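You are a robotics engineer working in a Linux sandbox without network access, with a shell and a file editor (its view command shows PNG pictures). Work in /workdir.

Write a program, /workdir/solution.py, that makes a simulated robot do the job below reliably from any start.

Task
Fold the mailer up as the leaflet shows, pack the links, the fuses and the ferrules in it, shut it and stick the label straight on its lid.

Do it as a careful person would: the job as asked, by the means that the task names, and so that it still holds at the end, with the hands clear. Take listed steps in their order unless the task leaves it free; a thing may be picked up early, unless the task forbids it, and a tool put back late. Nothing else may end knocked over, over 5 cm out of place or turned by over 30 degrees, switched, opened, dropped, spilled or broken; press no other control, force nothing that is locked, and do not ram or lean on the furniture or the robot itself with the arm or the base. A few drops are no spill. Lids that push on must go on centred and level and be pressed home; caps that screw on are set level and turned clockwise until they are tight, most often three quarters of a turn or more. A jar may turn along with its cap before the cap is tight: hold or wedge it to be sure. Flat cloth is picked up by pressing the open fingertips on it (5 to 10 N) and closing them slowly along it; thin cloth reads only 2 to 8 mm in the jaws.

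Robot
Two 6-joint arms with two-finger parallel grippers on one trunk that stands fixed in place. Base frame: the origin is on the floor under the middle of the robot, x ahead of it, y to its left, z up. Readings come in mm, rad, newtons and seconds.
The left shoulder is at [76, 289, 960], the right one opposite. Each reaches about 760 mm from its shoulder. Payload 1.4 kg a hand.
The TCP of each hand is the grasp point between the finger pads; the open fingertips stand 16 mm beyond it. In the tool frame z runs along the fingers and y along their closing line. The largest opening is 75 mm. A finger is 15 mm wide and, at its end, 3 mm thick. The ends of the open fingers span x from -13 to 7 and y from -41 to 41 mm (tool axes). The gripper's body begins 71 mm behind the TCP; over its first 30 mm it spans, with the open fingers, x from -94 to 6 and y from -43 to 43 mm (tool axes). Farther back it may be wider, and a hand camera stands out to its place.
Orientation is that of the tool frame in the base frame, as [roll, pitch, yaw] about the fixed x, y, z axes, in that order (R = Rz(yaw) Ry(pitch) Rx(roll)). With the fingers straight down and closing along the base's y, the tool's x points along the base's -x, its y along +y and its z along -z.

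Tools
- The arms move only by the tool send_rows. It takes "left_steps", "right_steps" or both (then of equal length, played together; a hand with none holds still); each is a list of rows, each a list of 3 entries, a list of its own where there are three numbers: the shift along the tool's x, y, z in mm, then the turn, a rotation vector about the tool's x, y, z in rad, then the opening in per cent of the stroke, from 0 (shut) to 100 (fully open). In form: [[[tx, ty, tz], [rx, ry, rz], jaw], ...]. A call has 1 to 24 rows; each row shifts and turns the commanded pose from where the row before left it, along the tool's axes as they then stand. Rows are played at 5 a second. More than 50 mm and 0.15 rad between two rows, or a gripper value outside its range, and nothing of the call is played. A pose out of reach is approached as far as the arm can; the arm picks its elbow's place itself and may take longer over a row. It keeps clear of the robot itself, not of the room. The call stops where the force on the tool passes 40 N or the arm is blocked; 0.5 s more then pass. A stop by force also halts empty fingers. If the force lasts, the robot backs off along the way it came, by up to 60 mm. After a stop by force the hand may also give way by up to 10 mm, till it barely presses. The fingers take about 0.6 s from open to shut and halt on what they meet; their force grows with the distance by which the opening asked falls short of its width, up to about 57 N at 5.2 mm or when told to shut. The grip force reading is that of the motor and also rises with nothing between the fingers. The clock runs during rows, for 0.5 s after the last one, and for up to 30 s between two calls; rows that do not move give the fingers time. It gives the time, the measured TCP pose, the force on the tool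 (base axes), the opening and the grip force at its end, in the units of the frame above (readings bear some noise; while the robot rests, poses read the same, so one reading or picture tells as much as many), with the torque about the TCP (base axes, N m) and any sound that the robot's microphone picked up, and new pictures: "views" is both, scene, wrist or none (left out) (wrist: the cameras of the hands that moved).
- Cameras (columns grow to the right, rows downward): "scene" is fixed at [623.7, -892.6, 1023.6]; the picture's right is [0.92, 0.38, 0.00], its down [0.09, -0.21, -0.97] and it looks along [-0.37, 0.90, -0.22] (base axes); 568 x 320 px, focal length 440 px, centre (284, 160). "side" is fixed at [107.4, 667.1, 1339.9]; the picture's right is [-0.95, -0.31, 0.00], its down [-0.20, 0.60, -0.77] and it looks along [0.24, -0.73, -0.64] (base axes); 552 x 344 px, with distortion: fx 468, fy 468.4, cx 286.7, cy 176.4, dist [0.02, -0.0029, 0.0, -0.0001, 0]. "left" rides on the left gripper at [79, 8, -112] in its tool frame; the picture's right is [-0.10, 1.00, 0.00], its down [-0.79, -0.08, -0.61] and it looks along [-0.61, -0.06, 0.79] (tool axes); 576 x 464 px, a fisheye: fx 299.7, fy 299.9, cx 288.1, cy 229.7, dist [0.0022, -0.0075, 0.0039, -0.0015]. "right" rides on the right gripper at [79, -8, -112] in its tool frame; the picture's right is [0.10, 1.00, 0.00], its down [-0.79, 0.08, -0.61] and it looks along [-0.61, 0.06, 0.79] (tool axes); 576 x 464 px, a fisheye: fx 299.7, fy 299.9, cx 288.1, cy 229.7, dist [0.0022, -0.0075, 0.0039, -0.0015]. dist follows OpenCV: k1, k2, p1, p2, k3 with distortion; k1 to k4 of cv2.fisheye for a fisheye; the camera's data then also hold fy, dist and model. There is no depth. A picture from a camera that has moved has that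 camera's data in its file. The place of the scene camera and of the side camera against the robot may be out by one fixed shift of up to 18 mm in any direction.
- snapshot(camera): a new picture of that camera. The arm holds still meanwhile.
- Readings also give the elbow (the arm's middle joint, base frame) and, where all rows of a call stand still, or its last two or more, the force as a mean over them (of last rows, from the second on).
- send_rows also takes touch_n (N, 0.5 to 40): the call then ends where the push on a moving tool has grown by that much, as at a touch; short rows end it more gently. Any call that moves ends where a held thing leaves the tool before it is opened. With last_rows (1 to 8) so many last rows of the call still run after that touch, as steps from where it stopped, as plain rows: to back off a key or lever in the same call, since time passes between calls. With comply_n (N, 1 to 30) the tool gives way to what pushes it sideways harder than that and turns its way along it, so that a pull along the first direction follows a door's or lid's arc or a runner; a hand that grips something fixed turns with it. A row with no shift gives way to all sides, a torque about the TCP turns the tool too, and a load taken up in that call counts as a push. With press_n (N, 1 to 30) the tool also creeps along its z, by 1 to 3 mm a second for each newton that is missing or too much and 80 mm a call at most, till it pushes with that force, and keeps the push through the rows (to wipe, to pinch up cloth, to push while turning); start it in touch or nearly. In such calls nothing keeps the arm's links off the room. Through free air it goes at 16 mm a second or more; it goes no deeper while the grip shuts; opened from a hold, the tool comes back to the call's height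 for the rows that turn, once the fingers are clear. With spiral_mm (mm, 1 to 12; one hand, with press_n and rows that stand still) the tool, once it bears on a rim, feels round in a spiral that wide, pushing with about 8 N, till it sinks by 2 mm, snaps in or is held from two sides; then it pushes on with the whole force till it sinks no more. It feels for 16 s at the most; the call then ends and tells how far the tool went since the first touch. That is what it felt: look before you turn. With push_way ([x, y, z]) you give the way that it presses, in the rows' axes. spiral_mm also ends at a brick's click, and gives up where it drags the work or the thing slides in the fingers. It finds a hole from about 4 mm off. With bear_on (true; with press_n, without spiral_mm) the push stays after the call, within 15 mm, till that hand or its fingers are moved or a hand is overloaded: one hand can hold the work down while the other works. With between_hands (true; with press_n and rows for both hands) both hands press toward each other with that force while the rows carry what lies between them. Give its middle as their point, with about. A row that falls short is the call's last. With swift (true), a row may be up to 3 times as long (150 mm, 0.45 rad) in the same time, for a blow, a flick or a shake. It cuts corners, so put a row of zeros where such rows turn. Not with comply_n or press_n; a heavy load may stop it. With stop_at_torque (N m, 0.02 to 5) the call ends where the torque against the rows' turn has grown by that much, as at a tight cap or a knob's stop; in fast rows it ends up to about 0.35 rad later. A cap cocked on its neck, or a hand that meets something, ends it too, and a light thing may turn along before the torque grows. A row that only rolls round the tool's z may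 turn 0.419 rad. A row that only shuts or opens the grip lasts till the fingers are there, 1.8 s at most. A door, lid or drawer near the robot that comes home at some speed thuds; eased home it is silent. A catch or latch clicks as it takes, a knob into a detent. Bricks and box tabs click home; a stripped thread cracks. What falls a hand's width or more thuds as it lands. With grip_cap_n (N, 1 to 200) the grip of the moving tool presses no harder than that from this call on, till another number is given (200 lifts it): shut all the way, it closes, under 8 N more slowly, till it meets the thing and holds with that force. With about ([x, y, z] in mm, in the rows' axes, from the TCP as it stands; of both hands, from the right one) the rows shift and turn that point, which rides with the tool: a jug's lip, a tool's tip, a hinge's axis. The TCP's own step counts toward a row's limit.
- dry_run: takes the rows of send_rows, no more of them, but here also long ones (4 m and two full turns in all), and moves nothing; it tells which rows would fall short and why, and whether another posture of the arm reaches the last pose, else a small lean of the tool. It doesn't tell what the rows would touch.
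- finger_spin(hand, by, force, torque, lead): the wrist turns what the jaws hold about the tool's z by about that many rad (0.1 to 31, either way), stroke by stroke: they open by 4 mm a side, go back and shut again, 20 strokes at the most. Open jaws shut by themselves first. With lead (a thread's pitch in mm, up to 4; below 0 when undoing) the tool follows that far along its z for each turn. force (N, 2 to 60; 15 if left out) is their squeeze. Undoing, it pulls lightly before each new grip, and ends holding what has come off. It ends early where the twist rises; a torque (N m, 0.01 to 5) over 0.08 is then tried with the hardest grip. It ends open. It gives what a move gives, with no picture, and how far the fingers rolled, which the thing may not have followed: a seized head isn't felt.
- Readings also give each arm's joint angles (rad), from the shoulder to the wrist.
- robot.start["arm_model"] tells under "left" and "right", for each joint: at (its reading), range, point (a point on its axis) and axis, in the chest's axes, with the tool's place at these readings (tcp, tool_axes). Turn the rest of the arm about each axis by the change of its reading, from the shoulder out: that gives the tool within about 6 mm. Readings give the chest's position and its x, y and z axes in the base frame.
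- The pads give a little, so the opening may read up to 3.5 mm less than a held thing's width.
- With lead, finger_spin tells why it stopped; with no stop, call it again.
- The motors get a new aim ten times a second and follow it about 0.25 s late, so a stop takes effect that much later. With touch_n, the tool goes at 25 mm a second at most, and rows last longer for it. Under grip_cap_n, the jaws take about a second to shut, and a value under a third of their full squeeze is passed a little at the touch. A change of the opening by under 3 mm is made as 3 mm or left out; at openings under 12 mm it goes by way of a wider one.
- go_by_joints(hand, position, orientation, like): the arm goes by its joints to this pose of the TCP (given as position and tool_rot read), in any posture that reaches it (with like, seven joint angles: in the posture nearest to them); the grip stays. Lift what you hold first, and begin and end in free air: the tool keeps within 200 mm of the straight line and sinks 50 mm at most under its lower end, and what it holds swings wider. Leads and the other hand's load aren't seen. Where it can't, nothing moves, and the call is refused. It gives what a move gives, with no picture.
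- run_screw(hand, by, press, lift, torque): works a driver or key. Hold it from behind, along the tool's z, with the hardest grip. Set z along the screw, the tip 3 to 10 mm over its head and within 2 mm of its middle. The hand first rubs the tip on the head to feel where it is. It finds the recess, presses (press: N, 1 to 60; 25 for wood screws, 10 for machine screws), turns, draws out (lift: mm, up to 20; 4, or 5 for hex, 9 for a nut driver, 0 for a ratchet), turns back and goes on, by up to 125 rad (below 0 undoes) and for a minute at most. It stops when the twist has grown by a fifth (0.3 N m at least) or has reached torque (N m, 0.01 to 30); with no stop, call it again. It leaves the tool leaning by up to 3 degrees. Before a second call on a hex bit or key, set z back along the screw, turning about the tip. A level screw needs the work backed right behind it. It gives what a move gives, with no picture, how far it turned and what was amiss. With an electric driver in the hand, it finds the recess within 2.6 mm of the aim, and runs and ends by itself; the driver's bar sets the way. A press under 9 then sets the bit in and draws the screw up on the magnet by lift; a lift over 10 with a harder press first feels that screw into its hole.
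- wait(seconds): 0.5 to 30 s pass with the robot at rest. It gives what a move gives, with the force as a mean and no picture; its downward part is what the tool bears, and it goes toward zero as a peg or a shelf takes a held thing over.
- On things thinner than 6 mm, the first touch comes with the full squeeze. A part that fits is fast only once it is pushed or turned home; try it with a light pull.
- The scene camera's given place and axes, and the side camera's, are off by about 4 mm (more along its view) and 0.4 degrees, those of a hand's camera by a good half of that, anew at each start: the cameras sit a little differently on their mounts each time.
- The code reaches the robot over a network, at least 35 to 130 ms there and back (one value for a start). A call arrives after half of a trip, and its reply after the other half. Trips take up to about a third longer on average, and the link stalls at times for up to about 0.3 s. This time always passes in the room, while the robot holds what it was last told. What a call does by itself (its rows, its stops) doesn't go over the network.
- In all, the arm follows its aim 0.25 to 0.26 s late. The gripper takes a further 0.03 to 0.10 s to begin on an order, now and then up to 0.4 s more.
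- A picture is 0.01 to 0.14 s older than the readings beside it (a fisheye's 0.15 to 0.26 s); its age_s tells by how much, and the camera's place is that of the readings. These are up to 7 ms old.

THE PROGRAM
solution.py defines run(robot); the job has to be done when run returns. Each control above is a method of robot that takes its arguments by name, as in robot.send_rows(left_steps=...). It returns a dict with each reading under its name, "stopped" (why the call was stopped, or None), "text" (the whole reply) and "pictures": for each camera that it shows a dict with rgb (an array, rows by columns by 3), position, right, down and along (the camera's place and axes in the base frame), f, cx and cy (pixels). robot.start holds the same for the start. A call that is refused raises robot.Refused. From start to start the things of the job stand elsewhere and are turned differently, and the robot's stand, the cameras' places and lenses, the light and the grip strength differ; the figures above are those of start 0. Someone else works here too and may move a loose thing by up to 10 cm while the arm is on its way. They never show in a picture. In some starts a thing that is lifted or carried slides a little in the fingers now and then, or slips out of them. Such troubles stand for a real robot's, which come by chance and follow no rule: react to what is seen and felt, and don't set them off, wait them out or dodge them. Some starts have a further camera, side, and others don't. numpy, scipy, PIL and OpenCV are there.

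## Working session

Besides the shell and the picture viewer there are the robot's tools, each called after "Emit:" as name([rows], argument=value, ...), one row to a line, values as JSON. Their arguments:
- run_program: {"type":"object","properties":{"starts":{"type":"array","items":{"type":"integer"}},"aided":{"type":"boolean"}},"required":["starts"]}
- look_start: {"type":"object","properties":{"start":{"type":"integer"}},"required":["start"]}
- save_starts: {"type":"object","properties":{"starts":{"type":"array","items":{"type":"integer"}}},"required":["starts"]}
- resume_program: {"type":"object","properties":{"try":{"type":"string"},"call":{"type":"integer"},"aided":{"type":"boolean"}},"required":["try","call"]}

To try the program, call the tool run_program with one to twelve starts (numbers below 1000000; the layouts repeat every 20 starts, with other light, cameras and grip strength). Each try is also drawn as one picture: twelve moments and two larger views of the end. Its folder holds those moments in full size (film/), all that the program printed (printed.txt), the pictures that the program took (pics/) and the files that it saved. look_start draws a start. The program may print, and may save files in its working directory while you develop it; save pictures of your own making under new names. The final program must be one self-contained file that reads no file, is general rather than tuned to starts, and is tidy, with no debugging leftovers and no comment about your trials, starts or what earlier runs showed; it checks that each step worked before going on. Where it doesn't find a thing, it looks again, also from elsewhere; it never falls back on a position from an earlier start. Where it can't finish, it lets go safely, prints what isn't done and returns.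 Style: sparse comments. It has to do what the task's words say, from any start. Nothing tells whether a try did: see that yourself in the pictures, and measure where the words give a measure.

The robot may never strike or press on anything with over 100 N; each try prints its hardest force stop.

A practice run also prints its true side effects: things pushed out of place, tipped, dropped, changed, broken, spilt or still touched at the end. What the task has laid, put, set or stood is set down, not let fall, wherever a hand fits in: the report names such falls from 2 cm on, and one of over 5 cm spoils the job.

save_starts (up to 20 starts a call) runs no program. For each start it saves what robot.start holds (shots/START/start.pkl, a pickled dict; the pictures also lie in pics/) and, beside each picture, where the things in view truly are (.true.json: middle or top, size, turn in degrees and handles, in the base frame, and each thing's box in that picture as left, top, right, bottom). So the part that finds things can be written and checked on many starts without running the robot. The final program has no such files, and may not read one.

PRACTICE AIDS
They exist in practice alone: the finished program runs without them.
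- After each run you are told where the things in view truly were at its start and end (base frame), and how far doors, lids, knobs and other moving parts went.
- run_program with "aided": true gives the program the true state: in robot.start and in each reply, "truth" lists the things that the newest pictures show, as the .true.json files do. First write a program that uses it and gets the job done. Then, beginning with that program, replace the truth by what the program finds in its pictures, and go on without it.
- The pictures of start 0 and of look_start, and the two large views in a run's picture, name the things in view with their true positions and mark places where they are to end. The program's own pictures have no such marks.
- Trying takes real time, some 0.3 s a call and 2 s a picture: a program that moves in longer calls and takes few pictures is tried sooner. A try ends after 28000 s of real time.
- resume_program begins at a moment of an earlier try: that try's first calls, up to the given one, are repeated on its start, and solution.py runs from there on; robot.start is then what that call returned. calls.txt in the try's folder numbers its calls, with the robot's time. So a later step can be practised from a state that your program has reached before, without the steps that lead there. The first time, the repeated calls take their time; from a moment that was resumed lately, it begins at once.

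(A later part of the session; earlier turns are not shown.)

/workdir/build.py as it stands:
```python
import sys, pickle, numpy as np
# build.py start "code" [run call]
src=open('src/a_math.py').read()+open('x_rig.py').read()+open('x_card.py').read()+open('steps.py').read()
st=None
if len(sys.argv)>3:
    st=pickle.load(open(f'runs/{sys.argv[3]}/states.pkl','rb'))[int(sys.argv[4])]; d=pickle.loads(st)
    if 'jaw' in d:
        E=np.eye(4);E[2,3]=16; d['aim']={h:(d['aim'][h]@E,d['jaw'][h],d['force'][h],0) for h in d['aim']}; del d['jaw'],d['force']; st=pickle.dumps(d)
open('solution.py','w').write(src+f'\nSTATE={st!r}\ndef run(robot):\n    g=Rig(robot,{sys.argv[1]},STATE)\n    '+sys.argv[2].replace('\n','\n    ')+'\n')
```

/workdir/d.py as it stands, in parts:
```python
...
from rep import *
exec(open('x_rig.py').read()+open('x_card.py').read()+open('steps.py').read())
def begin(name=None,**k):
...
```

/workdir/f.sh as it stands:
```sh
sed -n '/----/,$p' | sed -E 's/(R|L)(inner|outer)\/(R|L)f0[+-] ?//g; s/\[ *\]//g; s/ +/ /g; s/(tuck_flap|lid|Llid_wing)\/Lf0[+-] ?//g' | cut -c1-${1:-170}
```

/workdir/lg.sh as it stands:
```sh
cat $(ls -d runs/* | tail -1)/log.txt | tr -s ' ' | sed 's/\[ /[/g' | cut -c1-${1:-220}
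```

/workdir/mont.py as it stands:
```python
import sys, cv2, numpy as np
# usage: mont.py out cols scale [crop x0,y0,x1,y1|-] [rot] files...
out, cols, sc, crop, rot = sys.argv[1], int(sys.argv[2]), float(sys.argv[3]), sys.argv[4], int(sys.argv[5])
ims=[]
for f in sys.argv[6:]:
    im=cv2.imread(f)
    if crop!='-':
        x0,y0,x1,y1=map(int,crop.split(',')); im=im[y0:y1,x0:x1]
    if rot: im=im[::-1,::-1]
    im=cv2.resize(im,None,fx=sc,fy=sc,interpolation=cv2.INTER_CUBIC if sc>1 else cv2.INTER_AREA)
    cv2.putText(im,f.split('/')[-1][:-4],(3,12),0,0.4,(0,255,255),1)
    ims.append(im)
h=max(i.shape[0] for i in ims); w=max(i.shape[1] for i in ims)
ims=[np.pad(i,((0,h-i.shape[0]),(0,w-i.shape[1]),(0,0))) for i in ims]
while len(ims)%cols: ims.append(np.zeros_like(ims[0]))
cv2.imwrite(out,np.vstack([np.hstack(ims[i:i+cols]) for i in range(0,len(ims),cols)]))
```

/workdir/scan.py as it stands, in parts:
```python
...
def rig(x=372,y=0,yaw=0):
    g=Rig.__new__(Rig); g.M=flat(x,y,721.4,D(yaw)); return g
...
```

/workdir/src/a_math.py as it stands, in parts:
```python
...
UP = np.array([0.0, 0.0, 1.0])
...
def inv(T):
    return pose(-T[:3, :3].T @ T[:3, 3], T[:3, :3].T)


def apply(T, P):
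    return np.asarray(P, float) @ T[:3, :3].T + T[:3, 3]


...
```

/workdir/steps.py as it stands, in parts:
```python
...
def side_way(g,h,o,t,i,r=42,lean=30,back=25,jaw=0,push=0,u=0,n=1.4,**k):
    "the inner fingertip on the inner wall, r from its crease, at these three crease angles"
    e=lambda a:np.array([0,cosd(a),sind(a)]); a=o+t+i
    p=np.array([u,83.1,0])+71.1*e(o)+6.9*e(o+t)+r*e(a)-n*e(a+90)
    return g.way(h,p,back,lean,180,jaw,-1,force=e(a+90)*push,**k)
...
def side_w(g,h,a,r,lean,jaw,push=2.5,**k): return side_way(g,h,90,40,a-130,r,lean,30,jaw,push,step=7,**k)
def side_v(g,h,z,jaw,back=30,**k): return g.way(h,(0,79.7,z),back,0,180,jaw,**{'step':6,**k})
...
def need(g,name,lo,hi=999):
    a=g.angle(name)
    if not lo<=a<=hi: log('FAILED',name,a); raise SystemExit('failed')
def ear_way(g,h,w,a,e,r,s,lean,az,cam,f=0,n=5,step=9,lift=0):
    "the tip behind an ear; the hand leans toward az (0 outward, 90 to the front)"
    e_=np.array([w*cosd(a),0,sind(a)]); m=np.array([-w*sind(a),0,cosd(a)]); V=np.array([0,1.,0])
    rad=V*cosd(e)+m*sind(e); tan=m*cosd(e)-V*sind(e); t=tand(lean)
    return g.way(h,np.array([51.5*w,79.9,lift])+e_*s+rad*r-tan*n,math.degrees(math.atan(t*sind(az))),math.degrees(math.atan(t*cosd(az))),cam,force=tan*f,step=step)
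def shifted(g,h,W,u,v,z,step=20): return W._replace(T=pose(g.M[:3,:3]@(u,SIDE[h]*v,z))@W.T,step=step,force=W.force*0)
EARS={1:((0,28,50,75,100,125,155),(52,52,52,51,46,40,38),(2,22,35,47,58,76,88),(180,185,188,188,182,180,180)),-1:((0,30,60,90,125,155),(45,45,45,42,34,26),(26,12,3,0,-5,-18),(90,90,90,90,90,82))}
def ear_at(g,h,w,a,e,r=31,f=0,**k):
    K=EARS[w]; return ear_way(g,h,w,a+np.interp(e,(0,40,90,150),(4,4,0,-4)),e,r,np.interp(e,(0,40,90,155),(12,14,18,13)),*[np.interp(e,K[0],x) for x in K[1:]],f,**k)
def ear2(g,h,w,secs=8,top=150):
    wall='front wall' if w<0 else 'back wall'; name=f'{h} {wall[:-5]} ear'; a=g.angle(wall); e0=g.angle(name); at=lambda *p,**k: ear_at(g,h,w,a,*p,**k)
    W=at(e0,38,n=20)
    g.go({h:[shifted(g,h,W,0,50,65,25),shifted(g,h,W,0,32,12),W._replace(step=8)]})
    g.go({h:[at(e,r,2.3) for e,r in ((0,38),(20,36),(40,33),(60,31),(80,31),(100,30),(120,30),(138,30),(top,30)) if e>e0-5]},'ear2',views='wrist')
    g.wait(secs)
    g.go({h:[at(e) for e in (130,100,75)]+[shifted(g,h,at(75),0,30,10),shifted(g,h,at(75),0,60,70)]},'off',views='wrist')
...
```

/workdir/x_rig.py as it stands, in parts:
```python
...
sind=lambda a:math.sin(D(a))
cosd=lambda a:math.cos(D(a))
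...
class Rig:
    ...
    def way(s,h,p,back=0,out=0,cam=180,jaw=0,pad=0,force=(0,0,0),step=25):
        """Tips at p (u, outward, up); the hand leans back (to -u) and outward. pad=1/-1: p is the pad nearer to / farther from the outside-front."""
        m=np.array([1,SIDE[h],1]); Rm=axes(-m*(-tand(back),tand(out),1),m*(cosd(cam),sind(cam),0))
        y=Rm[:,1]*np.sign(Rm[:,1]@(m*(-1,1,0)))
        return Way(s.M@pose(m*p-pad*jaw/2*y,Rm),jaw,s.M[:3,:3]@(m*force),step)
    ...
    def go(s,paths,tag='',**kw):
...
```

Emit:
resume_program(try="052_start16", call=75, aided=true)

```text
start 16: the program ran to its end; ended at 193 s after 7 calls; force stops 0; side effects: mb box left front ear is still touched; mb box right side is still touched; picture: runs/053_start16/film.png
truly, at the start (base frame, mm): mailer middle [324.0, 10.0, 721.0], turned -87.0 degrees; links middle [565.0, -179.0, 737.0], turned -4.0 degrees; mailer inside top [328.0, 10.0, 723.0], turned -87.0 degrees; fuses middle [560.0, -257.0, 737.0], turned -4.0 degrees; ferrules middle [554.0, -334.0, 737.0], turned -4.0 degrees; label middle [441.0, 424.0, 795.0], turned -91.0 degrees; mailer left outer wall middle [318.0, 129.0, 721.0], turned to -0.0 degrees (shut 90.0, open 0.0); mailer left wall top middle [316.0, 168.0, 721.0], turned to -0.0 degrees (shut 90.0, open 0.0); mailer left back ear middle [404.0, 117.0, 721.0], turned to 0.0 degrees (shut 90.0, open 0.0); mailer left front ear middle [233.0, 109.0, 721.0], turned to -0.0 degrees (shut 90.0, open 0.0); mailer left inner wall middle [314.0, 206.0, 721.0], turned to -0.0 degrees (shut 90.0, open 0.0); mailer back wall middle [411.0, 15.0, 721.0], turned to -0.0 degrees (shut 90.0, open 0.0); mailer front wall middle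 [237.0, 6.0, 721.0], turned to 0.0 degrees (shut 90.0, open 0.0); mailer left lid wing middle [491.0, 117.0, 721.0], turned to 0.0 degrees (shut 90.0, open 0.0); mailer lid middle [496.0, 19.0, 721.0], turned to -0.0 degrees (shut 90.0, open 0.0); mailer right outer wall middle [330.0, -109.0, 721.0], turned to -0.0 degrees (shut 90.0, open 0.0)
truly, at the end (base frame, mm): mailer middle [369.0, 10.0, 722.0], turned -90.0 degrees; links middle [565.0, -179.0, 737.0], turned -4.0 degrees; mailer inside top [373.0, 10.0, 724.0], turned -90.0 degrees; fuses middle [560.0, -257.0, 737.0], turned -4.0 degrees; ferrules middle [554.0, -334.0, 737.0], turned -4.0 degrees; label middle [441.0, 424.0, 795.0], turned -91.0 degrees; mailer right wall top middle [369.0, -148.0, 721.0], turned to 0.7 degrees (shut 90.0, open 0.0); mailer left front ear middle [333.0, 110.0, 755.0], turned to 24.4 degrees (shut 90.0, open 0.0); mailer right inner wall middle [369.0, -186.0, 722.0], turned to 0.1 degrees (shut 90.0, open 0.0); mailer right outer wall middle [369.0, -109.0, 721.0], turned to 0.4 degrees (shut 90.0, open 0.0); mailer left outer wall middle [370.0, 129.0, 722.0], turned to -1.6 degrees (shut 90.0, open 0.0); mailer left wall top middle [370.0, 168.0, 722.0], turned to 0.9 degrees (shut 90.0, open 0.0); mailer right front ear middle [317.0, -92.0, 756.0], turned to -14.5 degrees (shut 90.0, open 0.0); mailer left back ear middle [408.0, 87.0, 761.0], turned to 96.1 degrees (shut 90.0, open 0.0); mailer left inner wall middle [370.0, 205.0, 721.0], turned to 0.2 degrees (shut 90.0, open 0.0); mailer right back ear middle [438.0, -92.0, 752.0], turned to -23.5 degrees (shut 90.0, open 0.0)
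truly, parts that move: mailer left outer wall turns from 90 (shut) to 0 (open) degrees: -0 at the start, -1.6 to -0 on the way, -1.6 at the end; mailer left wall top turns from 90 (shut) to 0 (open) degrees: -0 at the start, -0.1 to 0.9 on the way, 0.9 at the end; mailer left back ear turns from 90 (shut) to 0 (open) degrees: 0 at the start, -23.5 to 161.7 on the way, 96.1 at the end; mailer left front ear turns from 90 (shut) to 0 (open) degrees: -0 at the start, -14.5 to 24.4 on the way, 24.4 at the end; mailer left inner wall turns from 90 (shut) to 0 (open) degrees: -0 at the start, -0 to 0.2 on the way, 0.2 at the end; mailer back wall turns from 90 (shut) to 0 (open) degrees: -0 at the start, -0 to 87.6 on the way, 74.6 at the end; mailer front wall turns from 90 (shut) to 0 (open) degrees: 0 at the start, 0 to 88.4 on the way, 88.4 at the end; mailer left lid wing turns from 90 (shut) to 0 (open) degrees: 0 at the start, 0 to 0 on the way, 0 at the end
```

```bash
cd /workdir && ./lg.sh 200; P=$(ls runs/053_start16/pics/*_left.png | tail -7); python3 mont.py v/a.png 4 1.0 180,60,440,320 0 $P
```

```text
76 e-10 l e[11 0 6] F[-3 0 -2] [0 0] 0 Lback_ear=96 Lfront_ear=5 Rback_ear=-24 Rfront_ear=-14 
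[-51.8 116.5 18.2]
77 e0 l e[12 -1 6] F[-2 -1 2] [0 0] 0 Lback_ear=96 Lfront_ear=15 Rback_ear=-24 Rfront_ear=-14 
[-44.6 116.4 18.6]
78 e10 l e[9 0 6] F[-3 -1 -2] [0 0] 0 Lback_ear=96 Lfront_ear=19 Rback_ear=-24 Rfront_ear=-14 
[-40.4 116.7 18.5]
79 e20 l e[8 1 6] F[-4 1 0] [0 0] 0 Lback_ear=96 Lfront_ear=22 Rback_ear=-24 Rfront_ear=-14 
[-35.8 116.2 18.4]
80 e30 l e[1 2 1] F[-5 1 1] [0 0] 0 Lback_ear=96 Lfront_ear=23 Rback_ear=-24 Rfront_ear=-14 
[-37.3 114.5 14.4]
81 e40 l e[-6 3 -2] F[-5 1 3] [0 0] 0 Lback_ear=96 Lfront_ear=23 Rback_ear=-24 Rfront_ear=-14 
[-39.5 111.1 11.6]
82 e60 l e[-15 6 -5] F[-5 4 3] [0 0] 0 Lback_ear=96 Lfront_ear=24 Rback_ear=-24 Rfront_ear=-14 
[-41.8 106.2 10.3]
```

View /workdir/v/a.png

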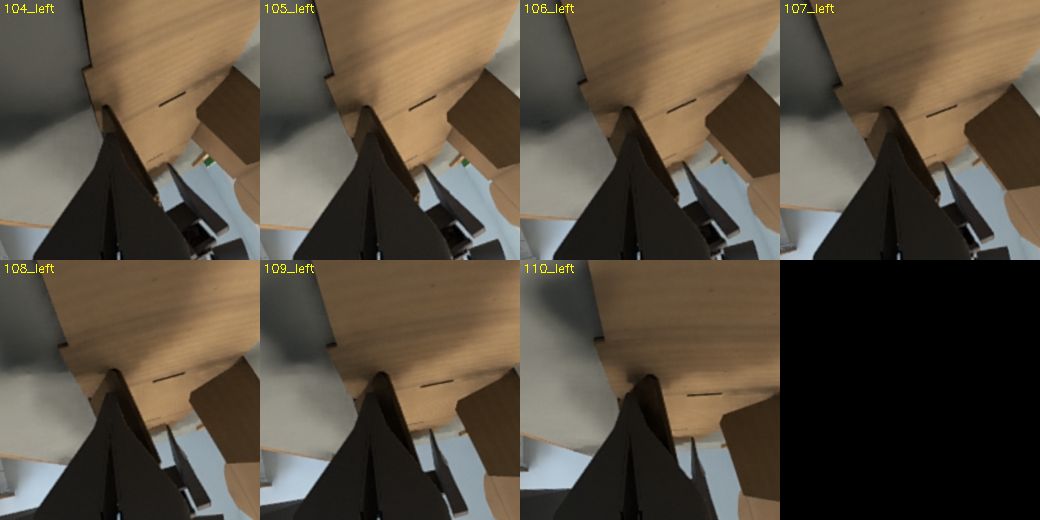

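```bash
cd /workdir && python3 - <<'E'
s=open('steps.py').read()
s=s.replace("""EARS={1:((0,28,50,75,100,125,155),(52,52,52,51,46,40,38)""","""EARS={1:((0,28,50,75,100,125,155),(46,48,51,51,46,40,38)""")
s=s.replace("""    K=EARS[w]; return ear_way(g,h,w,a+np.interp(e,(0,40,90,150),(4,4,0,-4)),e,r,np.interp(e,(0,40,90,155),(12,14,18,13)),*[np.interp(e,K[0],x) for x in K[1:]],f,**k)""",
"""    K=EARS[w]; W=ear_way(g,h,w,np.interp(e,(40,90,150),(90,min(a,88),78)),e,r,np.interp(e,(40,90,155),(5,14,11)),*[np.interp(e,K[0],x) for x in K[1:]],f,**k)
    return W._replace(force=W.force-UP*f*np.interp(e,(40,80),(.9,0)))""")
s=s.replace("""((0,38),(20,36),(40,33),(60,31),(80,31),(100,30),(120,30),(138,30),(top,30))""","""((-12,38),(0,38),(20,38),(40,36),(60,33),(80,31),(100,30),(120,30),(138,30),(top,30))""")
s=s.replace("shifted(g,h,W,0,32,12),W._replace(step=8)]","shifted(g,h,W,0,32,16),shifted(g,h,W,0,0,4,8)]")
open('steps.py','w').write(s)
E
python3 d.py "r,g=begin('walls'); r.shot=lambda *a:0
place(r,g,369,10,0,back_wall=88,front_wall=88,back_ear=-24,front_ear=-14); r.tick(50); g.r=r.reply(); g.note(); log('----')
g.look(); g.go({L:[g.way(L,(-60,130,150),10,20,135),g.way(L,(20,200,130),5,40,180)]})
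ear2(g,L,1,secs=1); g.look(); ear2(g,L,-1,secs=1); g.look(); keep('ears',r,g)
" | ./f.sh 200
```

```text
----
46 l e[ 0 1 -1] F[-5 -1 0] [0 0] 0 back=85 front=86 lid=4 
47 l e[-1 -1 0] F[1 1 2] [0 0] 0 back=85 front=86 lid=4 
48 ear2 l e[-6 7 -5] F[-6 5 3] [-4 1] 1 back=73 front=86 Lback_ear=142 lid=3 [Lback_ear/Lf0- Lback_ear/Lf0+]
50 off l e[1 0 1] F[ 0 -1 -4] [-3 1] 1 back=75 front=86 Lback_ear=74 lid=3 [Lback_ear/Lf0- ]
52 l e[0 0 0] F[-1 3 9] [0 0] 1 back=75 front=86 Lback_ear=74 lid=3 
53 ear2 l e[ 1 3 -2] F[-2 4 2] [0 0] 1 back=75 front=72 Lback_ear=74 Lfront_ear=141 lid=3 [Lfront_ear/Lf0+ Lfront_ear/Lf1+ Lfront_ear/Lf0-]
55 off l e[1 0 1] F[ 0 -1 -3] [-1 0] 1 back=75 front=76 Lback_ear=74 Lfront_ear=72 lid=3 [Lfront_ear/Lf0- Lfront_ear/Lf0+]
```

```bash
cd /workdir && python3 build.py 16 "g.look(); g.go({L:[g.way(L,(-60,130,150),10,20,135),g.way(L,(20,200,130),5,40,180)]})
ear2(g,L,1,top=156); g.look(); need(g,'left back ear',60); ear2(g,L,-1,top=156); g.look(); need(g,'left front ear',60)
log(g.angle('back wall'),g.angle('front wall')); nudge(g,L,1,top=98); g.go({L:[g.way(L,(0,150,140),15,30,135)]}); nudge(g,L,-1,top=98); log(g.angle('back wall'),g.angle('front wall'))
release(g,R,50); base_hold(g,R,top=50); side_all(g,L); g.snap('scene')" 051_start16 56
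```

```text
(no output)
```

Emit:
resume_program(try="051_start16", call=56, aided=true)

```text
start 16: the program ran to its end; ended at 281 s after 70 calls; force stops 0; side effects: mb box is still touched; picture: runs/054_start16/film.png
truly, at the start (base frame, mm): mailer middle [324.0, 10.0, 721.0], turned -87.0 degrees; links middle [565.0, -179.0, 737.0], turned -4.0 degrees; mailer inside top [328.0, 10.0, 723.0], turned -87.0 degrees; fuses middle [560.0, -257.0, 737.0], turned -4.0 degrees; ferrules middle [554.0, -334.0, 737.0], turned -4.0 degrees; label middle [441.0, 424.0, 795.0], turned -91.0 degrees; mailer left outer wall middle [318.0, 129.0, 721.0], turned to -0.0 degrees (shut 90.0, open 0.0); mailer left wall top middle [316.0, 168.0, 721.0], turned to -0.0 degrees (shut 90.0, open 0.0); mailer left back ear middle [404.0, 117.0, 721.0], turned to 0.0 degrees (shut 90.0, open 0.0); mailer left front ear middle [233.0, 109.0, 721.0], turned to -0.0 degrees (shut 90.0, open 0.0); mailer left inner wall middle [314.0, 206.0, 721.0], turned to -0.0 degrees (shut 90.0, open 0.0); mailer back wall middle [411.0, 15.0, 721.0], turned to -0.0 degrees (shut 90.0, open 0.0); mailer front wall middle [237.0, 6.0, 721.0], turned to 0.0 degrees (shut 90.0, open 0.0); mailer left lid wing middle [491.0, 117.0, 721.0], turned to 0.0 degrees (shut 90.0, open 0.0); mailer lid middle [496.0, 19.0, 721.0], turned to -0.0 degrees (shut 90.0, open 0.0); mailer right outer wall middle [330.0, -109.0, 721.0], turned to -0.0 degrees (shut 90.0, open 0.0)
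truly, at the end (base frame, mm): mailer middle [367.0, 14.0, 721.0], turned -88.0 degrees; links middle [565.0, -179.0, 737.0], turned -4.0 degrees; mailer inside top [371.0, 14.0, 723.0], turned -88.0 degrees; fuses middle [560.0, -257.0, 737.0], turned -4.0 degrees; ferrules middle [554.0, -334.0, 737.0], turned -4.0 degrees; label middle [441.0, 424.0, 795.0], turned -91.0 degrees; mailer right outer wall middle [372.0, -105.0, 722.0], turned to 0.0 degrees (shut 90.0, open 0.0); mailer left lid wing middle [423.0, 114.0, 841.0], turned to -0.7 degrees (shut 90.0, open 0.0); mailer right back ear middle [434.0, -84.0, 755.0], turned to -23.5 degrees (shut 90.0, open 0.0); mailer right front ear middle [313.0, -91.0, 755.0], turned to -14.5 degrees (shut 90.0, open 0.0); mailer left inner wall middle [361.0, 146.0, 785.0], turned to 93.3 degrees (shut 90.0, open 0.0); mailer right wall top middle [374.0, -144.0, 722.0], turned to 0.9 degrees (shut 90.0, open 0.0); mailer back wall middle [421.0, 16.0, 757.0], turned to 86.2 degrees (shut 90.0, open 0.0); mailer left back ear middle [395.0, 95.0, 757.0], turned to 89.2 degrees (shut 90.0, open 0.0); mailer left front ear middle [334.0, 92.0, 756.0], turned to 89.6 degrees (shut 90.0, open 0.0); mailer front wall middle [315.0, 12.0, 757.0], turned to 88.6 degrees (shut 90.0, open 0.0)
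truly, parts that move: mailer left outer wall turns from 90 (shut) to 0 (open) degrees: -0 at the start, -0 to 84.4 on the way, 17.3 at the end; mailer left wall top turns from 90 (shut) to 0 (open) degrees: -0 at the start, -0.6 to 16.7 on the way, 9.4 at the end; mailer left back ear turns from 90 (shut) to 0 (open) degrees: 0 at the start, -23.5 to 171.6 on the way, 89.2 at the end; mailer left front ear turns from 90 (shut) to 0 (open) degrees: -0 at the start, -14.5 to 166.2 on the way, 89.6 at the end; mailer left inner wall turns from 90 (shut) to 0 (open) degrees: -0 at the start, -0 to 154.7 on the way, 93.3 at the end; mailer back wall turns from 90 (shut) to 0 (open) degrees: -0 at the start, -0 to 92.7 on the way, 86.2 at the end; mailer front wall turns from 90 (shut) to 0 (open) degrees: 0 at the start, 0 to 92.7 on the way, 88.6 at the end; mailer left lid wing turns from 90 (shut) to 0 (open) degrees: 0 at the start, -0.7 to 7.6 on the way, -0.7 at the end
```

```bash
cd /workdir && ./lg.sh 200 | sed 's/Rback_ear=-24//; s/Rfront_ear=-14//'
```

```text
57 l e[0 2 -1] F[-3 -1 0] [0 0] 0 Lback_ear=-24   
STALE back wall
62 l e[-1 0 1] F[0 0 1] [0 0] 0 back=88 Lback_ear=-24   
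63 ear2 l e[7 -7 5] F[-3 3 2] [0 0] 0 back=74 front=88 Lback_ear=171 Lfront_ear=-14   
65 off l e[-2 1 0] F[-1 -1 -3] [0 0] 0 Lback_ear=102   
STALE front wall
STALE left front ear
75 l e[0 1 1] F[0 1 3] [0 0] 0 front=88 Lfront_ear=-14   
76 ear2 l e[-9 0 0] F[1 1 1] [0 0] 0 front=78 Lback_ear=102 Lfront_ear=166   
78 off l e[2 1 3] F[1 -1 -2] [0 0] 0 Lback_ear=102 Lfront_ear=99   
STALE back wall
STALE front wall
74.3 77.7
STALE back wall
92 nudged l e[3 0 2] F[6 2 -2] [0 0] 0 Lback_ear=102 Lfront_ear=99 Llid_wing=8   Rlid_wing=-7 
93 off l e[0 1 -1] F[-4 -2 0] [0 0] 0 front=78 Lback_ear=102   
94 l e[1 1 2] F[4 -1 -1] [0 0] 0 Lback_ear=102 Lfront_ear=99   
STALE front wall
99 nudged l e[-3 1 -2] F[-3 1 1] [0 0] 0 front=93 Lback_ear=102 Lfront_ear=99   
100 off l e[0 1 2] F[-1 0 -2] [0 0] 0 front=89 Lback_ear=102 Lfront_ear=99   
STALE back wall
74.3 88.7
105 r e[1 1 4] F[0 -1 -2] [0 0] 0 front=89 Lback_ear=102 Lfront_ear=99   
106 held r e[-6 -5 -1] F[1 -1 25] [2 2] 0 back=89 front=89 Lfront_ear=99   
107 l e[-2 1 -1] F[-1 0 0] [2 2] 0 back=89 front=89   
108 l e[-1 2 -2] F[0 1 7] [2 2] 0 back=89 front=89   
109 pinned l e[-2 6 -2] F[-1 14 6] r e[-7 -4 0] F[0 -4 26] [2 2] 0 back=89 front=89   
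110 creased l e[0 -4 -1] F[1 2 -1] [2 2] 0 back=89 front=89 Linner=61 Louter=5 Lwall_top=11   
111 let l e[-1 -1 3] F[3 1 0] r e[-6 -5 -1] F[1 -3 26] [2 2] 0 back=89 front=89 Linner=29   
112 l e[0 12 0] F[0 5 2] [0 0] 0 back=89 front=89 Linner=24   
114 stood l e[1 -1 1] F[-1 2 2] [-1 0] 0 Lfront_ear=99 Linner=56 Louter=84 Lwall_top=10   
115 over l e[-1 7 -4] F[-1 1 2] [0 0] 0 Lback_ear=102 Lfront_ear=99 Linner=125 Louter=22 Lwall_top=11   
116 down l e[-3 16 -4] F[-2 2 2] [0 0] 0 back=89 Lback_ear=102 Lfront_ear=99 Linner=144 Louter=14 Lwall_top=10   
117 near l e[-2 -3 5] F[-3 2 5] [0 0] 0 front=88 Lback_ear=106 Lfront_ear=97 Linner=155 Louter=31 Lwall_top=8   
118 squeezed l e[-3 -1 4] F[-6 2 7] [1 0] 0 front=89 Lback_ear=98 Lfront_ear=93 Linner=154 Louter=27 Lwall_top=7   
119 low l e[-3 0 1] F[0 0 3] [1 0] 0 back=89 Lback_ear=96 Lfront_ear=93 Linner=155 Louter=25 Lwall_top=14   
120 light l e[-2 1 1] F[-2 1 3] [1 0] 0 back=89 Lback_ear=89 Lfront_ear=90 Linner=155 Louter=25 Lwall_top=11   
121 palm10 l e[-3 2 2] F[-5 0 13] [1 0] 0 back=92 Lback_ear=89 Lfront_ear=90 Linner=155 Louter=25 Lwall_top=14   
[16.9 81.7 17.8] 2.9
122 palm20 l e[-3 2 -4] F[-4 -1 14] [1 0] 0 back=93 Lback_ear=89 Lfront_ear=90 Linner=154 Louter=24 Lwall_top=17   
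[17.5 82. 11.9] 2.9
123 both l e[-3 2 -4] F[-5 -1 16] [1 0] 0 back=93 Lback_ear=89 Lfront_ear=90 Linner=154 Louter=25 Lwall_top=17   
124 eased l e[3 -5 4] F[0 -1 -2] [1 1] 0 back=89 Lback_ear=89 Lfront_ear=90 Linner=144 Louter=17 Lwall_top=9   
125 off l e[0 3 2] F[0 0 -2] [-3 2] 2 back=86 front=89 Lback_ear=89 Lfront_ear=90 Linner=93   
126 snap scene [-3 2] 2 back=86 front=89 Lback_ear=89 Lfront_ear=90 Linner=93   
```

```bash
cd /workdir && P=$(ls runs/054_start16/pics/*_left.png | tail -13 | head -6); python3 mont.py v/a.png 3 0.75 - 0 $P
```

```text
(no output)
```

View /workdir/v/a.png

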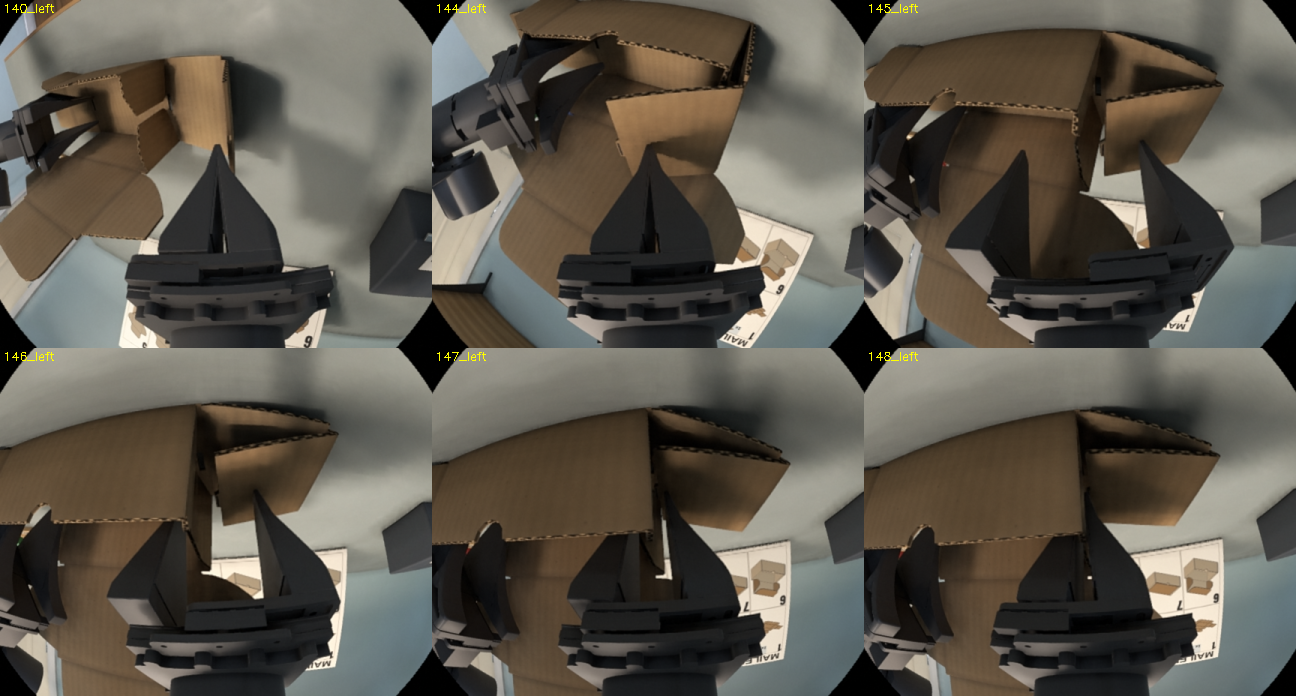

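```bash
cd /workdir && python3 - <<'E'
s=open('steps.py').read()
s+='''
def side_open(g,h):
    g.go({h:[side_w(g,h,155,42,28,j,2) for j in (0,10,20,30,40,50,60,70,75)]},'open',views='wrist')
    g.go({h:[side_w(g,h,181,45,16,75)]},'over',views='wrist'); need(g,h+' outer wall',70)
'''
open('steps.py','w').write(s)
E
python3 build.py 16 "g.look(); side_open(g,L); side_down(g,L); side_palm(g,L); side_off(g,L); g.snap('scene')" 054_start16 114
```

```text
(no output)
```

Emit:
resume_program(try="054_start16", call=114, aided=true)

```text
start 16: the program crashed; ended at 265 s after 8 calls; force stops 1, the hardest at 42 N; side effects: mb box is still touched; mb box left inner is still touched; picture: runs/055_start16/film.png
truly, at the start (base frame, mm): mailer middle [324.0, 10.0, 721.0], turned -87.0 degrees; links middle [565.0, -179.0, 737.0], turned -4.0 degrees; mailer inside top [328.0, 10.0, 723.0], turned -87.0 degrees; fuses middle [560.0, -257.0, 737.0], turned -4.0 degrees; ferrules middle [554.0, -334.0, 737.0], turned -4.0 degrees; label middle [441.0, 424.0, 795.0], turned -91.0 degrees; mailer left outer wall middle [318.0, 129.0, 721.0], turned to -0.0 degrees (shut 90.0, open 0.0); mailer left wall top middle [316.0, 168.0, 721.0], turned to -0.0 degrees (shut 90.0, open 0.0); mailer left back ear middle [404.0, 117.0, 721.0], turned to 0.0 degrees (shut 90.0, open 0.0); mailer left front ear middle [233.0, 109.0, 721.0], turned to -0.0 degrees (shut 90.0, open 0.0); mailer left inner wall middle [314.0, 206.0, 721.0], turned to -0.0 degrees (shut 90.0, open 0.0); mailer back wall middle [411.0, 15.0, 721.0], turned to -0.0 degrees (shut 90.0, open 0.0); mailer front wall middle [237.0, 6.0, 721.0], turned to 0.0 degrees (shut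 90.0, open 0.0); mailer left lid wing middle [491.0, 117.0, 721.0], turned to 0.0 degrees (shut 90.0, open 0.0); mailer lid middle [496.0, 19.0, 721.0], turned to -0.0 degrees (shut 90.0, open 0.0); mailer right outer wall middle [330.0, -109.0, 721.0], turned to -0.0 degrees (shut 90.0, open 0.0)
truly, at the end (base frame, mm): mailer middle [370.0, 12.0, 721.0], turned -90.0 degrees; links middle [565.0, -179.0, 737.0], turned -4.0 degrees; mailer inside top [374.0, 12.0, 723.0], turned -90.0 degrees; fuses middle [560.0, -257.0, 737.0], turned -4.0 degrees; ferrules middle [554.0, -334.0, 737.0], turned -4.0 degrees; label middle [441.0, 424.0, 795.0], turned -91.0 degrees; mailer left inner wall middle [370.0, 102.0, 791.0], turned to 108.0 degrees (shut 90.0, open 0.0); mailer right outer wall middle [371.0, -107.0, 722.0], turned to 0.0 degrees (shut 90.0, open 0.0); mailer left front ear middle [340.0, 88.0, 756.0], turned to 99.8 degrees (shut 90.0, open 0.0); mailer right back ear middle [432.0, -89.0, 755.0], turned to -23.5 degrees (shut 90.0, open 0.0); mailer left wall top middle [370.0, 135.0, 784.0], turned to 9.3 degrees (shut 90.0, open 0.0); mailer left back ear middle [400.0, 87.0, 756.0], turned to 102.6 degrees (shut 90.0, open 0.0); mailer right front ear middle [313.0, -90.0, 755.0], turned to -14.5 degrees (shut 90.0, open 0.0); mailer left outer wall middle [370.0, 115.0, 751.0], turned to 56.8 degrees (shut 90.0, open 0.0); mailer left lid wing middle [424.0, 110.0, 842.0], turned to 1.4 degrees (shut 90.0, open 0.0); mailer right wall top middle [371.0, -146.0, 722.0], turned to 0.9 degrees (shut 90.0, open 0.0)
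truly, parts that move: mailer left outer wall turns from 90 (shut) to 0 (open) degrees: -0 at the start, -0 to 84.4 on the way, 56.8 at the end; mailer left wall top turns from 90 (shut) to 0 (open) degrees: -0 at the start, -0.6 to 11.6 on the way, 9.3 at the end; mailer left back ear turns from 90 (shut) to 0 (open) degrees: 0 at the start, -23.5 to 171.6 on the way, 102.6 at the end; mailer left front ear turns from 90 (shut) to 0 (open) degrees: -0 at the start, -14.5 to 166.2 on the way, 99.8 at the end; mailer left inner wall turns from 90 (shut) to 0 (open) degrees: -0 at the start, -0 to 108 on the way, 108 at the end; mailer back wall turns from 90 (shut) to 0 (open) degrees: -0 at the start, -0 to 89.2 on the way, 89.2 at the end; mailer front wall turns from 90 (shut) to 0 (open) degrees: 0 at the start, 0 to 92.7 on the way, 88.6 at the end; mailer left lid wing turns from 90 (shut) to 0 (open) degrees: 0 at the start, 0 to 7.6 on the way, 1.4 at the end
short
```

```bash
cd /workdir && ./lg.sh 200 | sed 's/Rback_ear=-24//; s/Rfront_ear=-14//'
```

```text
115 open l e[0 -23 19] F[0 -4 7] [0 0] 0 Lback_ear=102 Lfront_ear=86 Linner=106 Lwall_top=12   
116 over l e[0 -24 22] F[-7 1 14] [0 0] 0 Lback_ear=102 Lfront_ear=86 Linner=106 Lwall_top=11   
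STALE left outer wall
121 down l e[-1 -17 34] F[-13 2 30] [1 0] 0 Lback_ear=102 Lfront_ear=96 Linner=107 Louter=57 Lwall_top=10   
122 near l e[-1 -17 51] F[0 0 3] stopped in row 4 (left hand): the force on the tool passed its limit at 42 N (the readings are from after the stop); the commanded pose is now the measured one [0 0] 0
```

```bash
cd /workdir && python3 - <<'E'
s=open('steps.py').read()
s+='''
def side_open(g,h):
    w=lambda a,lean,jaw,f=2.5: side_way(g,h,92,12,a-104,42,lean,30,jaw,f,step=8)
    g.go({h:[w(146,8,0)]+[w(148,8,j) for j in (15,30,45,60,75)]},'open',views='wrist')
    g.go({h:[w(165,13,75),w(183,15,75)]},'over',views='wrist'); need(g,h+' outer wall',70)
'''
open('steps.py','w').write(s)
E
python3 build.py 16 "g.look(); side_open(g,L); side_down(g,L); side_palm(g,L); side_off(g,L); g.snap('scene')" 054_start16 114
```

```text
(no output)
```

Emit:
resume_program(try="054_start16", call=114, aided=true)

```text
start 16: the program ran to its end; ended at 290 s after 14 calls; force stops 0; side effects: mb box is still touched; picture: runs/056_start16/film.png
truly, at the start (base frame, mm): mailer middle [324.0, 10.0, 721.0], turned -87.0 degrees; links middle [565.0, -179.0, 737.0], turned -4.0 degrees; mailer inside top [328.0, 10.0, 723.0], turned -87.0 degrees; fuses middle [560.0, -257.0, 737.0], turned -4.0 degrees; ferrules middle [554.0, -334.0, 737.0], turned -4.0 degrees; label middle [441.0, 424.0, 795.0], turned -91.0 degrees; mailer left outer wall middle [318.0, 129.0, 721.0], turned to -0.0 degrees (shut 90.0, open 0.0); mailer left wall top middle [316.0, 168.0, 721.0], turned to -0.0 degrees (shut 90.0, open 0.0); mailer left back ear middle [404.0, 117.0, 721.0], turned to 0.0 degrees (shut 90.0, open 0.0); mailer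 left front ear middle [233.0, 109.0, 721.0], turned to -0.0 degrees (shut 90.0, open 0.0); mailer left inner wall middle [314.0, 206.0, 721.0], turned to -0.0 degrees (shut 90.0, open 0.0); mailer back wall middle [411.0, 15.0, 721.0], turned to -0.0 degrees (shut 90.0, open 0.0); mailer front wall middle [237.0, 6.0, 721.0], turned to 0.0 degrees (shut 90.0, open 0.0); mailer left lid wing middle [491.0, 117.0, 721.0], turned to 0.0 degrees (shut 90.0, open 0.0); mailer lid middle [496.0, 19.0, 721.0], turned to -0.0 degrees (shut 90.0, open 0.0); mailer right outer wall middle [330.0, -109.0, 721.0], turned to -0.0 degrees (shut 90.0, open 0.0)
truly, at the end (base frame, mm): mailer middle [376.0, 12.0, 721.0], turned -86.0 degrees; links middle [565.0, -179.0, 737.0], turned -4.0 degrees; mailer inside top [380.0, 12.0, 723.0], turned -86.0 degrees; fuses middle [560.0, -257.0, 737.0], turned -4.0 degrees; ferrules middle [554.0, -334.0, 737.0], turned -4.0 degrees; label middle [441.0, 424.0, 795.0], turned -91.0 degrees; mailer right outer wall middle [383.0, -107.0, 722.0], turned to 0.0 degrees (shut 90.0, open 0.0); mailer left inner wall middle [369.0, 108.0, 794.0], turned to 80.8 degrees (shut 90.0, open 0.0); mailer right front ear middle [324.0, -94.0, 755.0], turned to -14.7 degrees (shut 90.0, open 0.0); mailer left lid wing middle [428.0, 113.0, 842.0], turned to 6.9 degrees (shut 90.0, open 0.0); mailer right back ear middle [445.0, -85.0, 755.0], turned to -23.5 degrees (shut 90.0, open 0.0); mailer left wall top middle [367.0, 140.0, 780.0], turned to 29.5 degrees (shut 90.0, open 0.0); mailer right wall top middle [386.0, -146.0, 722.0], turned to 0.8 degrees (shut 90.0, open 0.0); mailer left front ear middle [341.0, 90.0, 756.0], turned to 89.0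 degrees (shut 90.0, open 0.0); mailer front wall middle [323.0, 8.0, 757.0], turned to 88.0 degrees (shut 90.0, open 0.0); mailer left back ear middle [401.0, 94.0, 757.0], turned to 88.4 degrees (shut 90.0, open 0.0)
truly, parts that move: mailer left outer wall turns from 90 (shut) to 0 (open) degrees: -0 at the start, -0 to 90.4 on the way, 90.3 at the end; mailer left wall top turns from 90 (shut) to 0 (open) degrees: -0 at the start, -6.4 to 58 on the way, 29.5 at the end; mailer left back ear turns from 90 (shut) to 0 (open) degrees: 0 at the start, 0 to 118.7 on the way, 88.4 at the end; mailer left front ear turns from 90 (shut) to 0 (open) degrees: -0 at the start, -0 to 98.9 on the way, 89 at the end; mailer left inner wall turns from 90 (shut) to 0 (open) degrees: -0 at the start, -0 to 135.3 on the way, 80.8 at the end; mailer back wall turns from 90 (shut) to 0 (open) degrees: -0 at the start, -0 to 90.3 on the way, 86.4 at the end; mailer front wall turns from 90 (shut) to 0 (open) degrees: 0 at the start, 0 to 89.2 on the way, 88 at the end; mailer left lid wing turns from 90 (shut) to 0 (open) degrees: 0 at the start, 0 to 9.4 on the way, 6.9 at the end
```

```bash
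cd /workdir && ./lg.sh 200 | sed 's/Rback_ear=-24//; s/Rfront_ear=-14//'
```

```text
115 open l e[-2 -9 3] F[2 -3 1] [0 0] 0 Lback_ear=102 Lfront_ear=99 Linner=63 Louter=86 Lwall_top=11   
116 over l e[-3 3 -2] F[0 -1 2] [0 0] 0 Lback_ear=102 Lfront_ear=99 Linner=95 Louter=80 Lwall_top=12   
117 down l e[-3 -8 17] F[-6 5 18] [1 0] 0 Lback_ear=119 Lfront_ear=99 Linner=122 Louter=83 Lwall_top=-6   
118 near l e[-3 -16 28] F[-10 14 28] [1 0] 0 Lback_ear=118 Lfront_ear=99 Linner=122 Louter=84 Lwall_top=-5   
119 squeezed l e[2 -14 27] F[-11 7 24] [2 0] -1 Lback_ear=106 Lfront_ear=99 Linner=126 Louter=85 Lwall_top=-4   
120 low l e[0 -15 29] F[-13 7 30] [10 -3] -6 Lback_ear=98 Lfront_ear=94 Linner=129 Llid_wing=2 Louter=85 Lwall_top=-3   
121 light l e[6 -16 25] F[-10 5 20] [11 -3] -6 Lback_ear=89 Lfront_ear=89 Linner=130 Llid_wing=9 Louter=86   
122 palm10 l e[11 -18 26] F[-10 5 26] [11 -3] -6 back=90 Lback_ear=89 Lfront_ear=89 Linner=132 Louter=87   
[30.5 61.8 41.7] 45.4
123 palm20 l e[13 -19 17] F[-10 2 25] [11 -3] -6 back=90 Lback_ear=89 Lfront_ear=89 Linner=135 Louter=88   
[33.2 60.7 32.7] 46.0
125 both l e[10 -7 2] F[-2 0 17] [15 -8] -3 back=86 front=89 Lback_ear=90 Lfront_ear=90 Linner=122 Louter=90 Lwall_top=58   LEFT
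126 eased l e[-2 -3 -3] F[1 -4 -4] [9 -3] 2 front=89 Lback_ear=90 Lfront_ear=90 Linner=123 Louter=90 Lwall_top=48  Rfront_ear=-15 
127 off l e[-2 -1 -3] F[-2 1 -1] [6 0] 4 front=88 Lback_ear=88 Lfront_ear=89 Linner=81 Llid_wing=7 Lwall_top=30  Rfront_ear=-15 
128 snap scene [6 0] 4 front=88 Lback_ear=88 Lfront_ear=89 Linner=81 Llid_wing=7 Lwall_top=30  Rfront_ear=-15 
```

```bash
cd /workdir && python3 - <<'E'
s=open('steps.py').read()
s+='''
def side_two(g,h,a,r,z,v=82,f=2.3,press=1.5,back=30):
    "inner fingertip on the inner wall, outer fingertip at (v, z) on the outer wall"
    e=lambda a:np.array([0,cosd(a),sind(a)]); p=np.array([0,81,78.])+r*e(a)-1.4*e(a+90); d=np.array([0,v,z])-p
    lean=math.degrees(math.atan(-d[2]/d[1]/cosd(back)**2))
    return g.way(h,p,back,lean,180,min(75,np.linalg.norm(d)),-1,force=e(a+90)*f+(0,-press,0),step=7)
def side_roll(g,h):
    w=lambda a,lean,jaw,f=2.5: side_way(g,h,92,12,a-104,42,lean,30,jaw,f,step=8)
    g.go({h:[w(146,8,0)]+[w(148,8,j) for j in (15,30,45,60,75)]},'open',views='wrist')
    g.go({h:[w(160,28,75),side_two(g,h,170,42,62)]},'over',views='wrist'); need(g,h+' outer wall',80)
    g.go({h:[side_two(g,h,185,43,60),side_two(g,h,205,45,53)]},'205',views='wrist')
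    g.go({h:[side_two(g,h,232,46,39),side_two(g,h,250,48,31,press=1)]},'250',views='wrist')
    g.go({h:[side_v(g,h,28,13)]},'near',views='wrist')
'''
open('steps.py','w').write(s)
E
python3 - <<'E'
import os; os.chdir('/workdir')
exec(open('scan.py').read())
g=rig(369,10)
for k in ((170,42,62),(185,43,60),(205,45,53),(232,46,39),(250,48,31)):
    W=side_two(g,L,*k); print(k,round(W.jaw),[apply(inv(g.M)@W.T,(0,s*W.jaw/2,0)).round() for s in (1,-1)], (inv(g.M)@W.T)[:3,2].round(2).tolist())
E
python3 build.py 16 "g.look(); side_roll(g,L); side_palm(g,L); side_off(g,L); g.snap('scene')" 054_start16 114
```

```text
(170, 42, 62) 49 [array([ 0., 78., 57.]), array([-0., 40., 87.])] [0.41, -0.56, -0.72]
(185, 43, 60) 47 [array([ 0., 80., 56.]), array([-0., 38., 76.])] [0.46, -0.38, -0.8]
(205, 45, 53) 43 [array([ 0., 82., 51.]), array([-0., 40., 60.])] [0.49, -0.19, -0.85]
(232, 46, 39) 31 [array([ 0., 82., 38.]), array([-0., 52., 43.])] [0.5, -0.14, -0.86]
(250, 48, 31) 19 [array([ 0., 82., 30.]), array([-0., 63., 33.])] [0.49, -0.14, -0.86]
```

```bash
cd /workdir && sed -i 's|math.atan(-d\[2\]/d\[1\]/cosd(back)\*\*2)|math.atan(-d[2]/d[1])|' steps.py && python3 build.py 16 "g.look(); side_roll(g,L); side_palm(g,L); side_off(g,L); g.snap('scene')" 054_start16 114
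```

```text
(no output)
```

Emit:
resume_program(try="054_start16", call=114, aided=true)

```text
start 16: the program ran to its end; ended at 282 s after 13 calls; force stops 0; side effects: none; picture: runs/057_start16/film.png
truly, at the start (base frame, mm): mailer middle [324.0, 10.0, 721.0], turned -87.0 degrees; links middle [565.0, -179.0, 737.0], turned -4.0 degrees; mailer inside top [328.0, 10.0, 723.0], turned -87.0 degrees; fuses middle [560.0, -257.0, 737.0], turned -4.0 degrees; ferrules middle [554.0, -334.0, 737.0], turned -4.0 degrees; label middle [441.0, 424.0, 795.0], turned -91.0 degrees; mailer left outer wall middle [318.0, 129.0, 721.0], turned to -0.0 degrees (shut 90.0, open 0.0); mailer left wall top middle [316.0, 168.0, 721.0], turned to -0.0 degrees (shut 90.0, open 0.0); mailer left back ear middle [404.0, 117.0, 721.0], turned to 0.0 degrees (shut 90.0, open 0.0); mailer left front ear middle [233.0, 109.0, 721.0], turned to -0.0 degrees (shut 90.0, open 0.0); mailer left inner wall middle [314.0, 206.0, 721.0], turned to -0.0 degrees (shut 90.0, open 0.0); mailer back wall middle [411.0, 15.0, 721.0], turned to -0.0 degrees (shut 90.0, open 0.0); mailer front wall middle [237.0, 6.0, 721.0], turned to 0.0 degrees (shut 90.0, open 0.0); mailer left lid wing middle [491.0, 117.0, 721.0], turned to 0.0 degrees (shut 90.0, open 0.0); mailer lid middle [496.0, 19.0, 721.0], turned to -0.0 degrees (shut 90.0, open 0.0); mailer right outer wall middle [330.0, -109.0, 721.0], turned to -0.0 degrees (shut 90.0, open 0.0)
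truly, at the end (base frame, mm): mailer middle [370.0, 22.0, 722.0], turned -89.0 degrees; links middle [565.0, -179.0, 737.0], turned -4.0 degrees; mailer inside top [374.0, 22.0, 723.0], turned -89.0 degrees; fuses middle [560.0, -257.0, 737.0], turned -4.0 degrees; ferrules middle [554.0, -334.0, 737.0], turned -4.0 degrees; label middle [441.0, 424.0, 795.0], turned -91.0 degrees; mailer right outer wall middle [372.0, -97.0, 722.0], turned to -0.0 degrees (shut 90.0, open 0.0); mailer left inner wall middle [369.0, 118.0, 796.0], turned to 73.5 degrees (shut 90.0, open 0.0); mailer right back ear middle [434.0, -78.0, 755.0], turned to -23.5 degrees (shut 90.0, open 0.0); mailer right front ear middle [314.0, -81.0, 755.0], turned to -14.7 degrees (shut 90.0, open 0.0); mailer left lid wing middle [422.0, 121.0, 842.0], turned to 1.4 degrees (shut 90.0, open 0.0); mailer right wall top middle [373.0, -136.0, 722.0], turned to 0.8 degrees (shut 90.0, open 0.0); mailer left wall top middle [368.0, 150.0, 781.0], turned to 33.9 degrees (shut 90.0, open 0.0); mailer left front ear middle [339.0, 101.0, 756.0], turned to 89.9 degrees (shut 90.0, open 0.0); mailer lid middle [425.0, 23.0, 842.0], turned to 0.4 degrees (shut 90.0, open 0.0); mailer left back ear middle [398.0, 103.0, 756.0], turned to 89.9 degrees (shut 90.0, open 0.0)
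truly, parts that move: mailer left outer wall turns from 90 (shut) to 0 (open) degrees: -0 at the start, -0 to 90.6 on the way, 90.1 at the end; mailer left wall top turns from 90 (shut) to 0 (open) degrees: -0 at the start, -0 to 61.2 on the way, 33.9 at the end; mailer left back ear turns from 90 (shut) to 0 (open) degrees: 0 at the start, 0 to 102.2 on the way, 89.9 at the end; mailer left front ear turns from 90 (shut) to 0 (open) degrees: -0 at the start, -0 to 99.9 on the way, 89.9 at the end; mailer left inner wall turns from 90 (shut) to 0 (open) degrees: -0 at the start, -0 to 131.9 on the way, 73.5 at the end; mailer back wall turns from 90 (shut) to 0 (open) degrees: -0 at the start, -0 to 88.7 on the way, 88.7 at the end; mailer front wall turns from 90 (shut) to 0 (open) degrees: 0 at the start, 0 to 88.7 on the way, 88.6 at the end; mailer left lid wing turns from 90 (shut) to 0 (open) degrees: 0 at the start, 0 to 1.4 on the way, 1.4 at the end
```

```bash
cd /workdir && ./lg.sh 200 | sed 's/Rback_ear=-24//; s/Rfront_ear=-1.//'
```

```text
115 open l e[-1 -9 3] F[4 -3 0] [0 0] 0 Lback_ear=102 Lfront_ear=99 Linner=63 Louter=86 Lwall_top=11   
116 over l e[-3 3 0] F[-3 3 3] [0 0] 0 Lback_ear=102 Lfront_ear=100 Linner=73 Louter=91 Lwall_top=11   
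117 205 l e[-3 2 -1] F[-2 2 4] [0 0] 0 front=89 Lback_ear=102 Lfront_ear=100 Linner=109 Louter=91 Lwall_top=12   
118 250 l e[-1 4 8] F[0 -1 -1] [0 0] 0 back=89 Lback_ear=90 Lfront_ear=90 Linner=132 Louter=90 Lwall_top=31   LEFT
119 near l e[2 -2 9] F[0 0 0] [2 0] -1 back=89 Lback_ear=90 Lfront_ear=90 Linner=124 Louter=90 Lwall_top=50   LEFT
120 low l e[2 -1 5] F[-1 1 5] [16 0] -2 front=89 Lback_ear=90 Lfront_ear=90 Linner=124 Louter=90 Lwall_top=50   
121 light l e[2 -1 4] F[-2 2 5] [16 0] -2 front=89 Lback_ear=90 Lfront_ear=90 Linner=122 Louter=90 Lwall_top=57   
122 palm10 l e[2 2 -1] F[-1 2 8] [16 1] -2 front=89 Lback_ear=90 Lfront_ear=90 Linner=120 Louter=90 Lwall_top=60   
[22.3 81.7 14.6] 9.1
123 palm20 l e[2 3 -3] F[-4 -1 18] [16 1] -2 front=89 Lback_ear=90 Lfront_ear=90 Linner=119 Louter=90 Lwall_top=61   
[21.7 82.2 12.7] 9.1
124 both l e[2 2 -3] F[-2 1 18] [16 1] -2 front=89 Lback_ear=90 Lfront_ear=90 Linner=118 Louter=90 Lwall_top=61   
125 eased l e[-1 2 -2] F[-1 0 -2] [14 7] -1 2 front=89 Lback_ear=90 Lfront_ear=90 Linner=121 Louter=90 Lwall_top=50   Router=2 
126 off l e[-2 -1 0] F[-1 0 -3] [0 10] 1 Lback_ear=90 Lfront_ear=90 Linner=74 Lwall_top=34   
127 snap scene [0 10] 1 Lback_ear=90 Lfront_ear=90 Linner=74 Lwall_top=34   
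```

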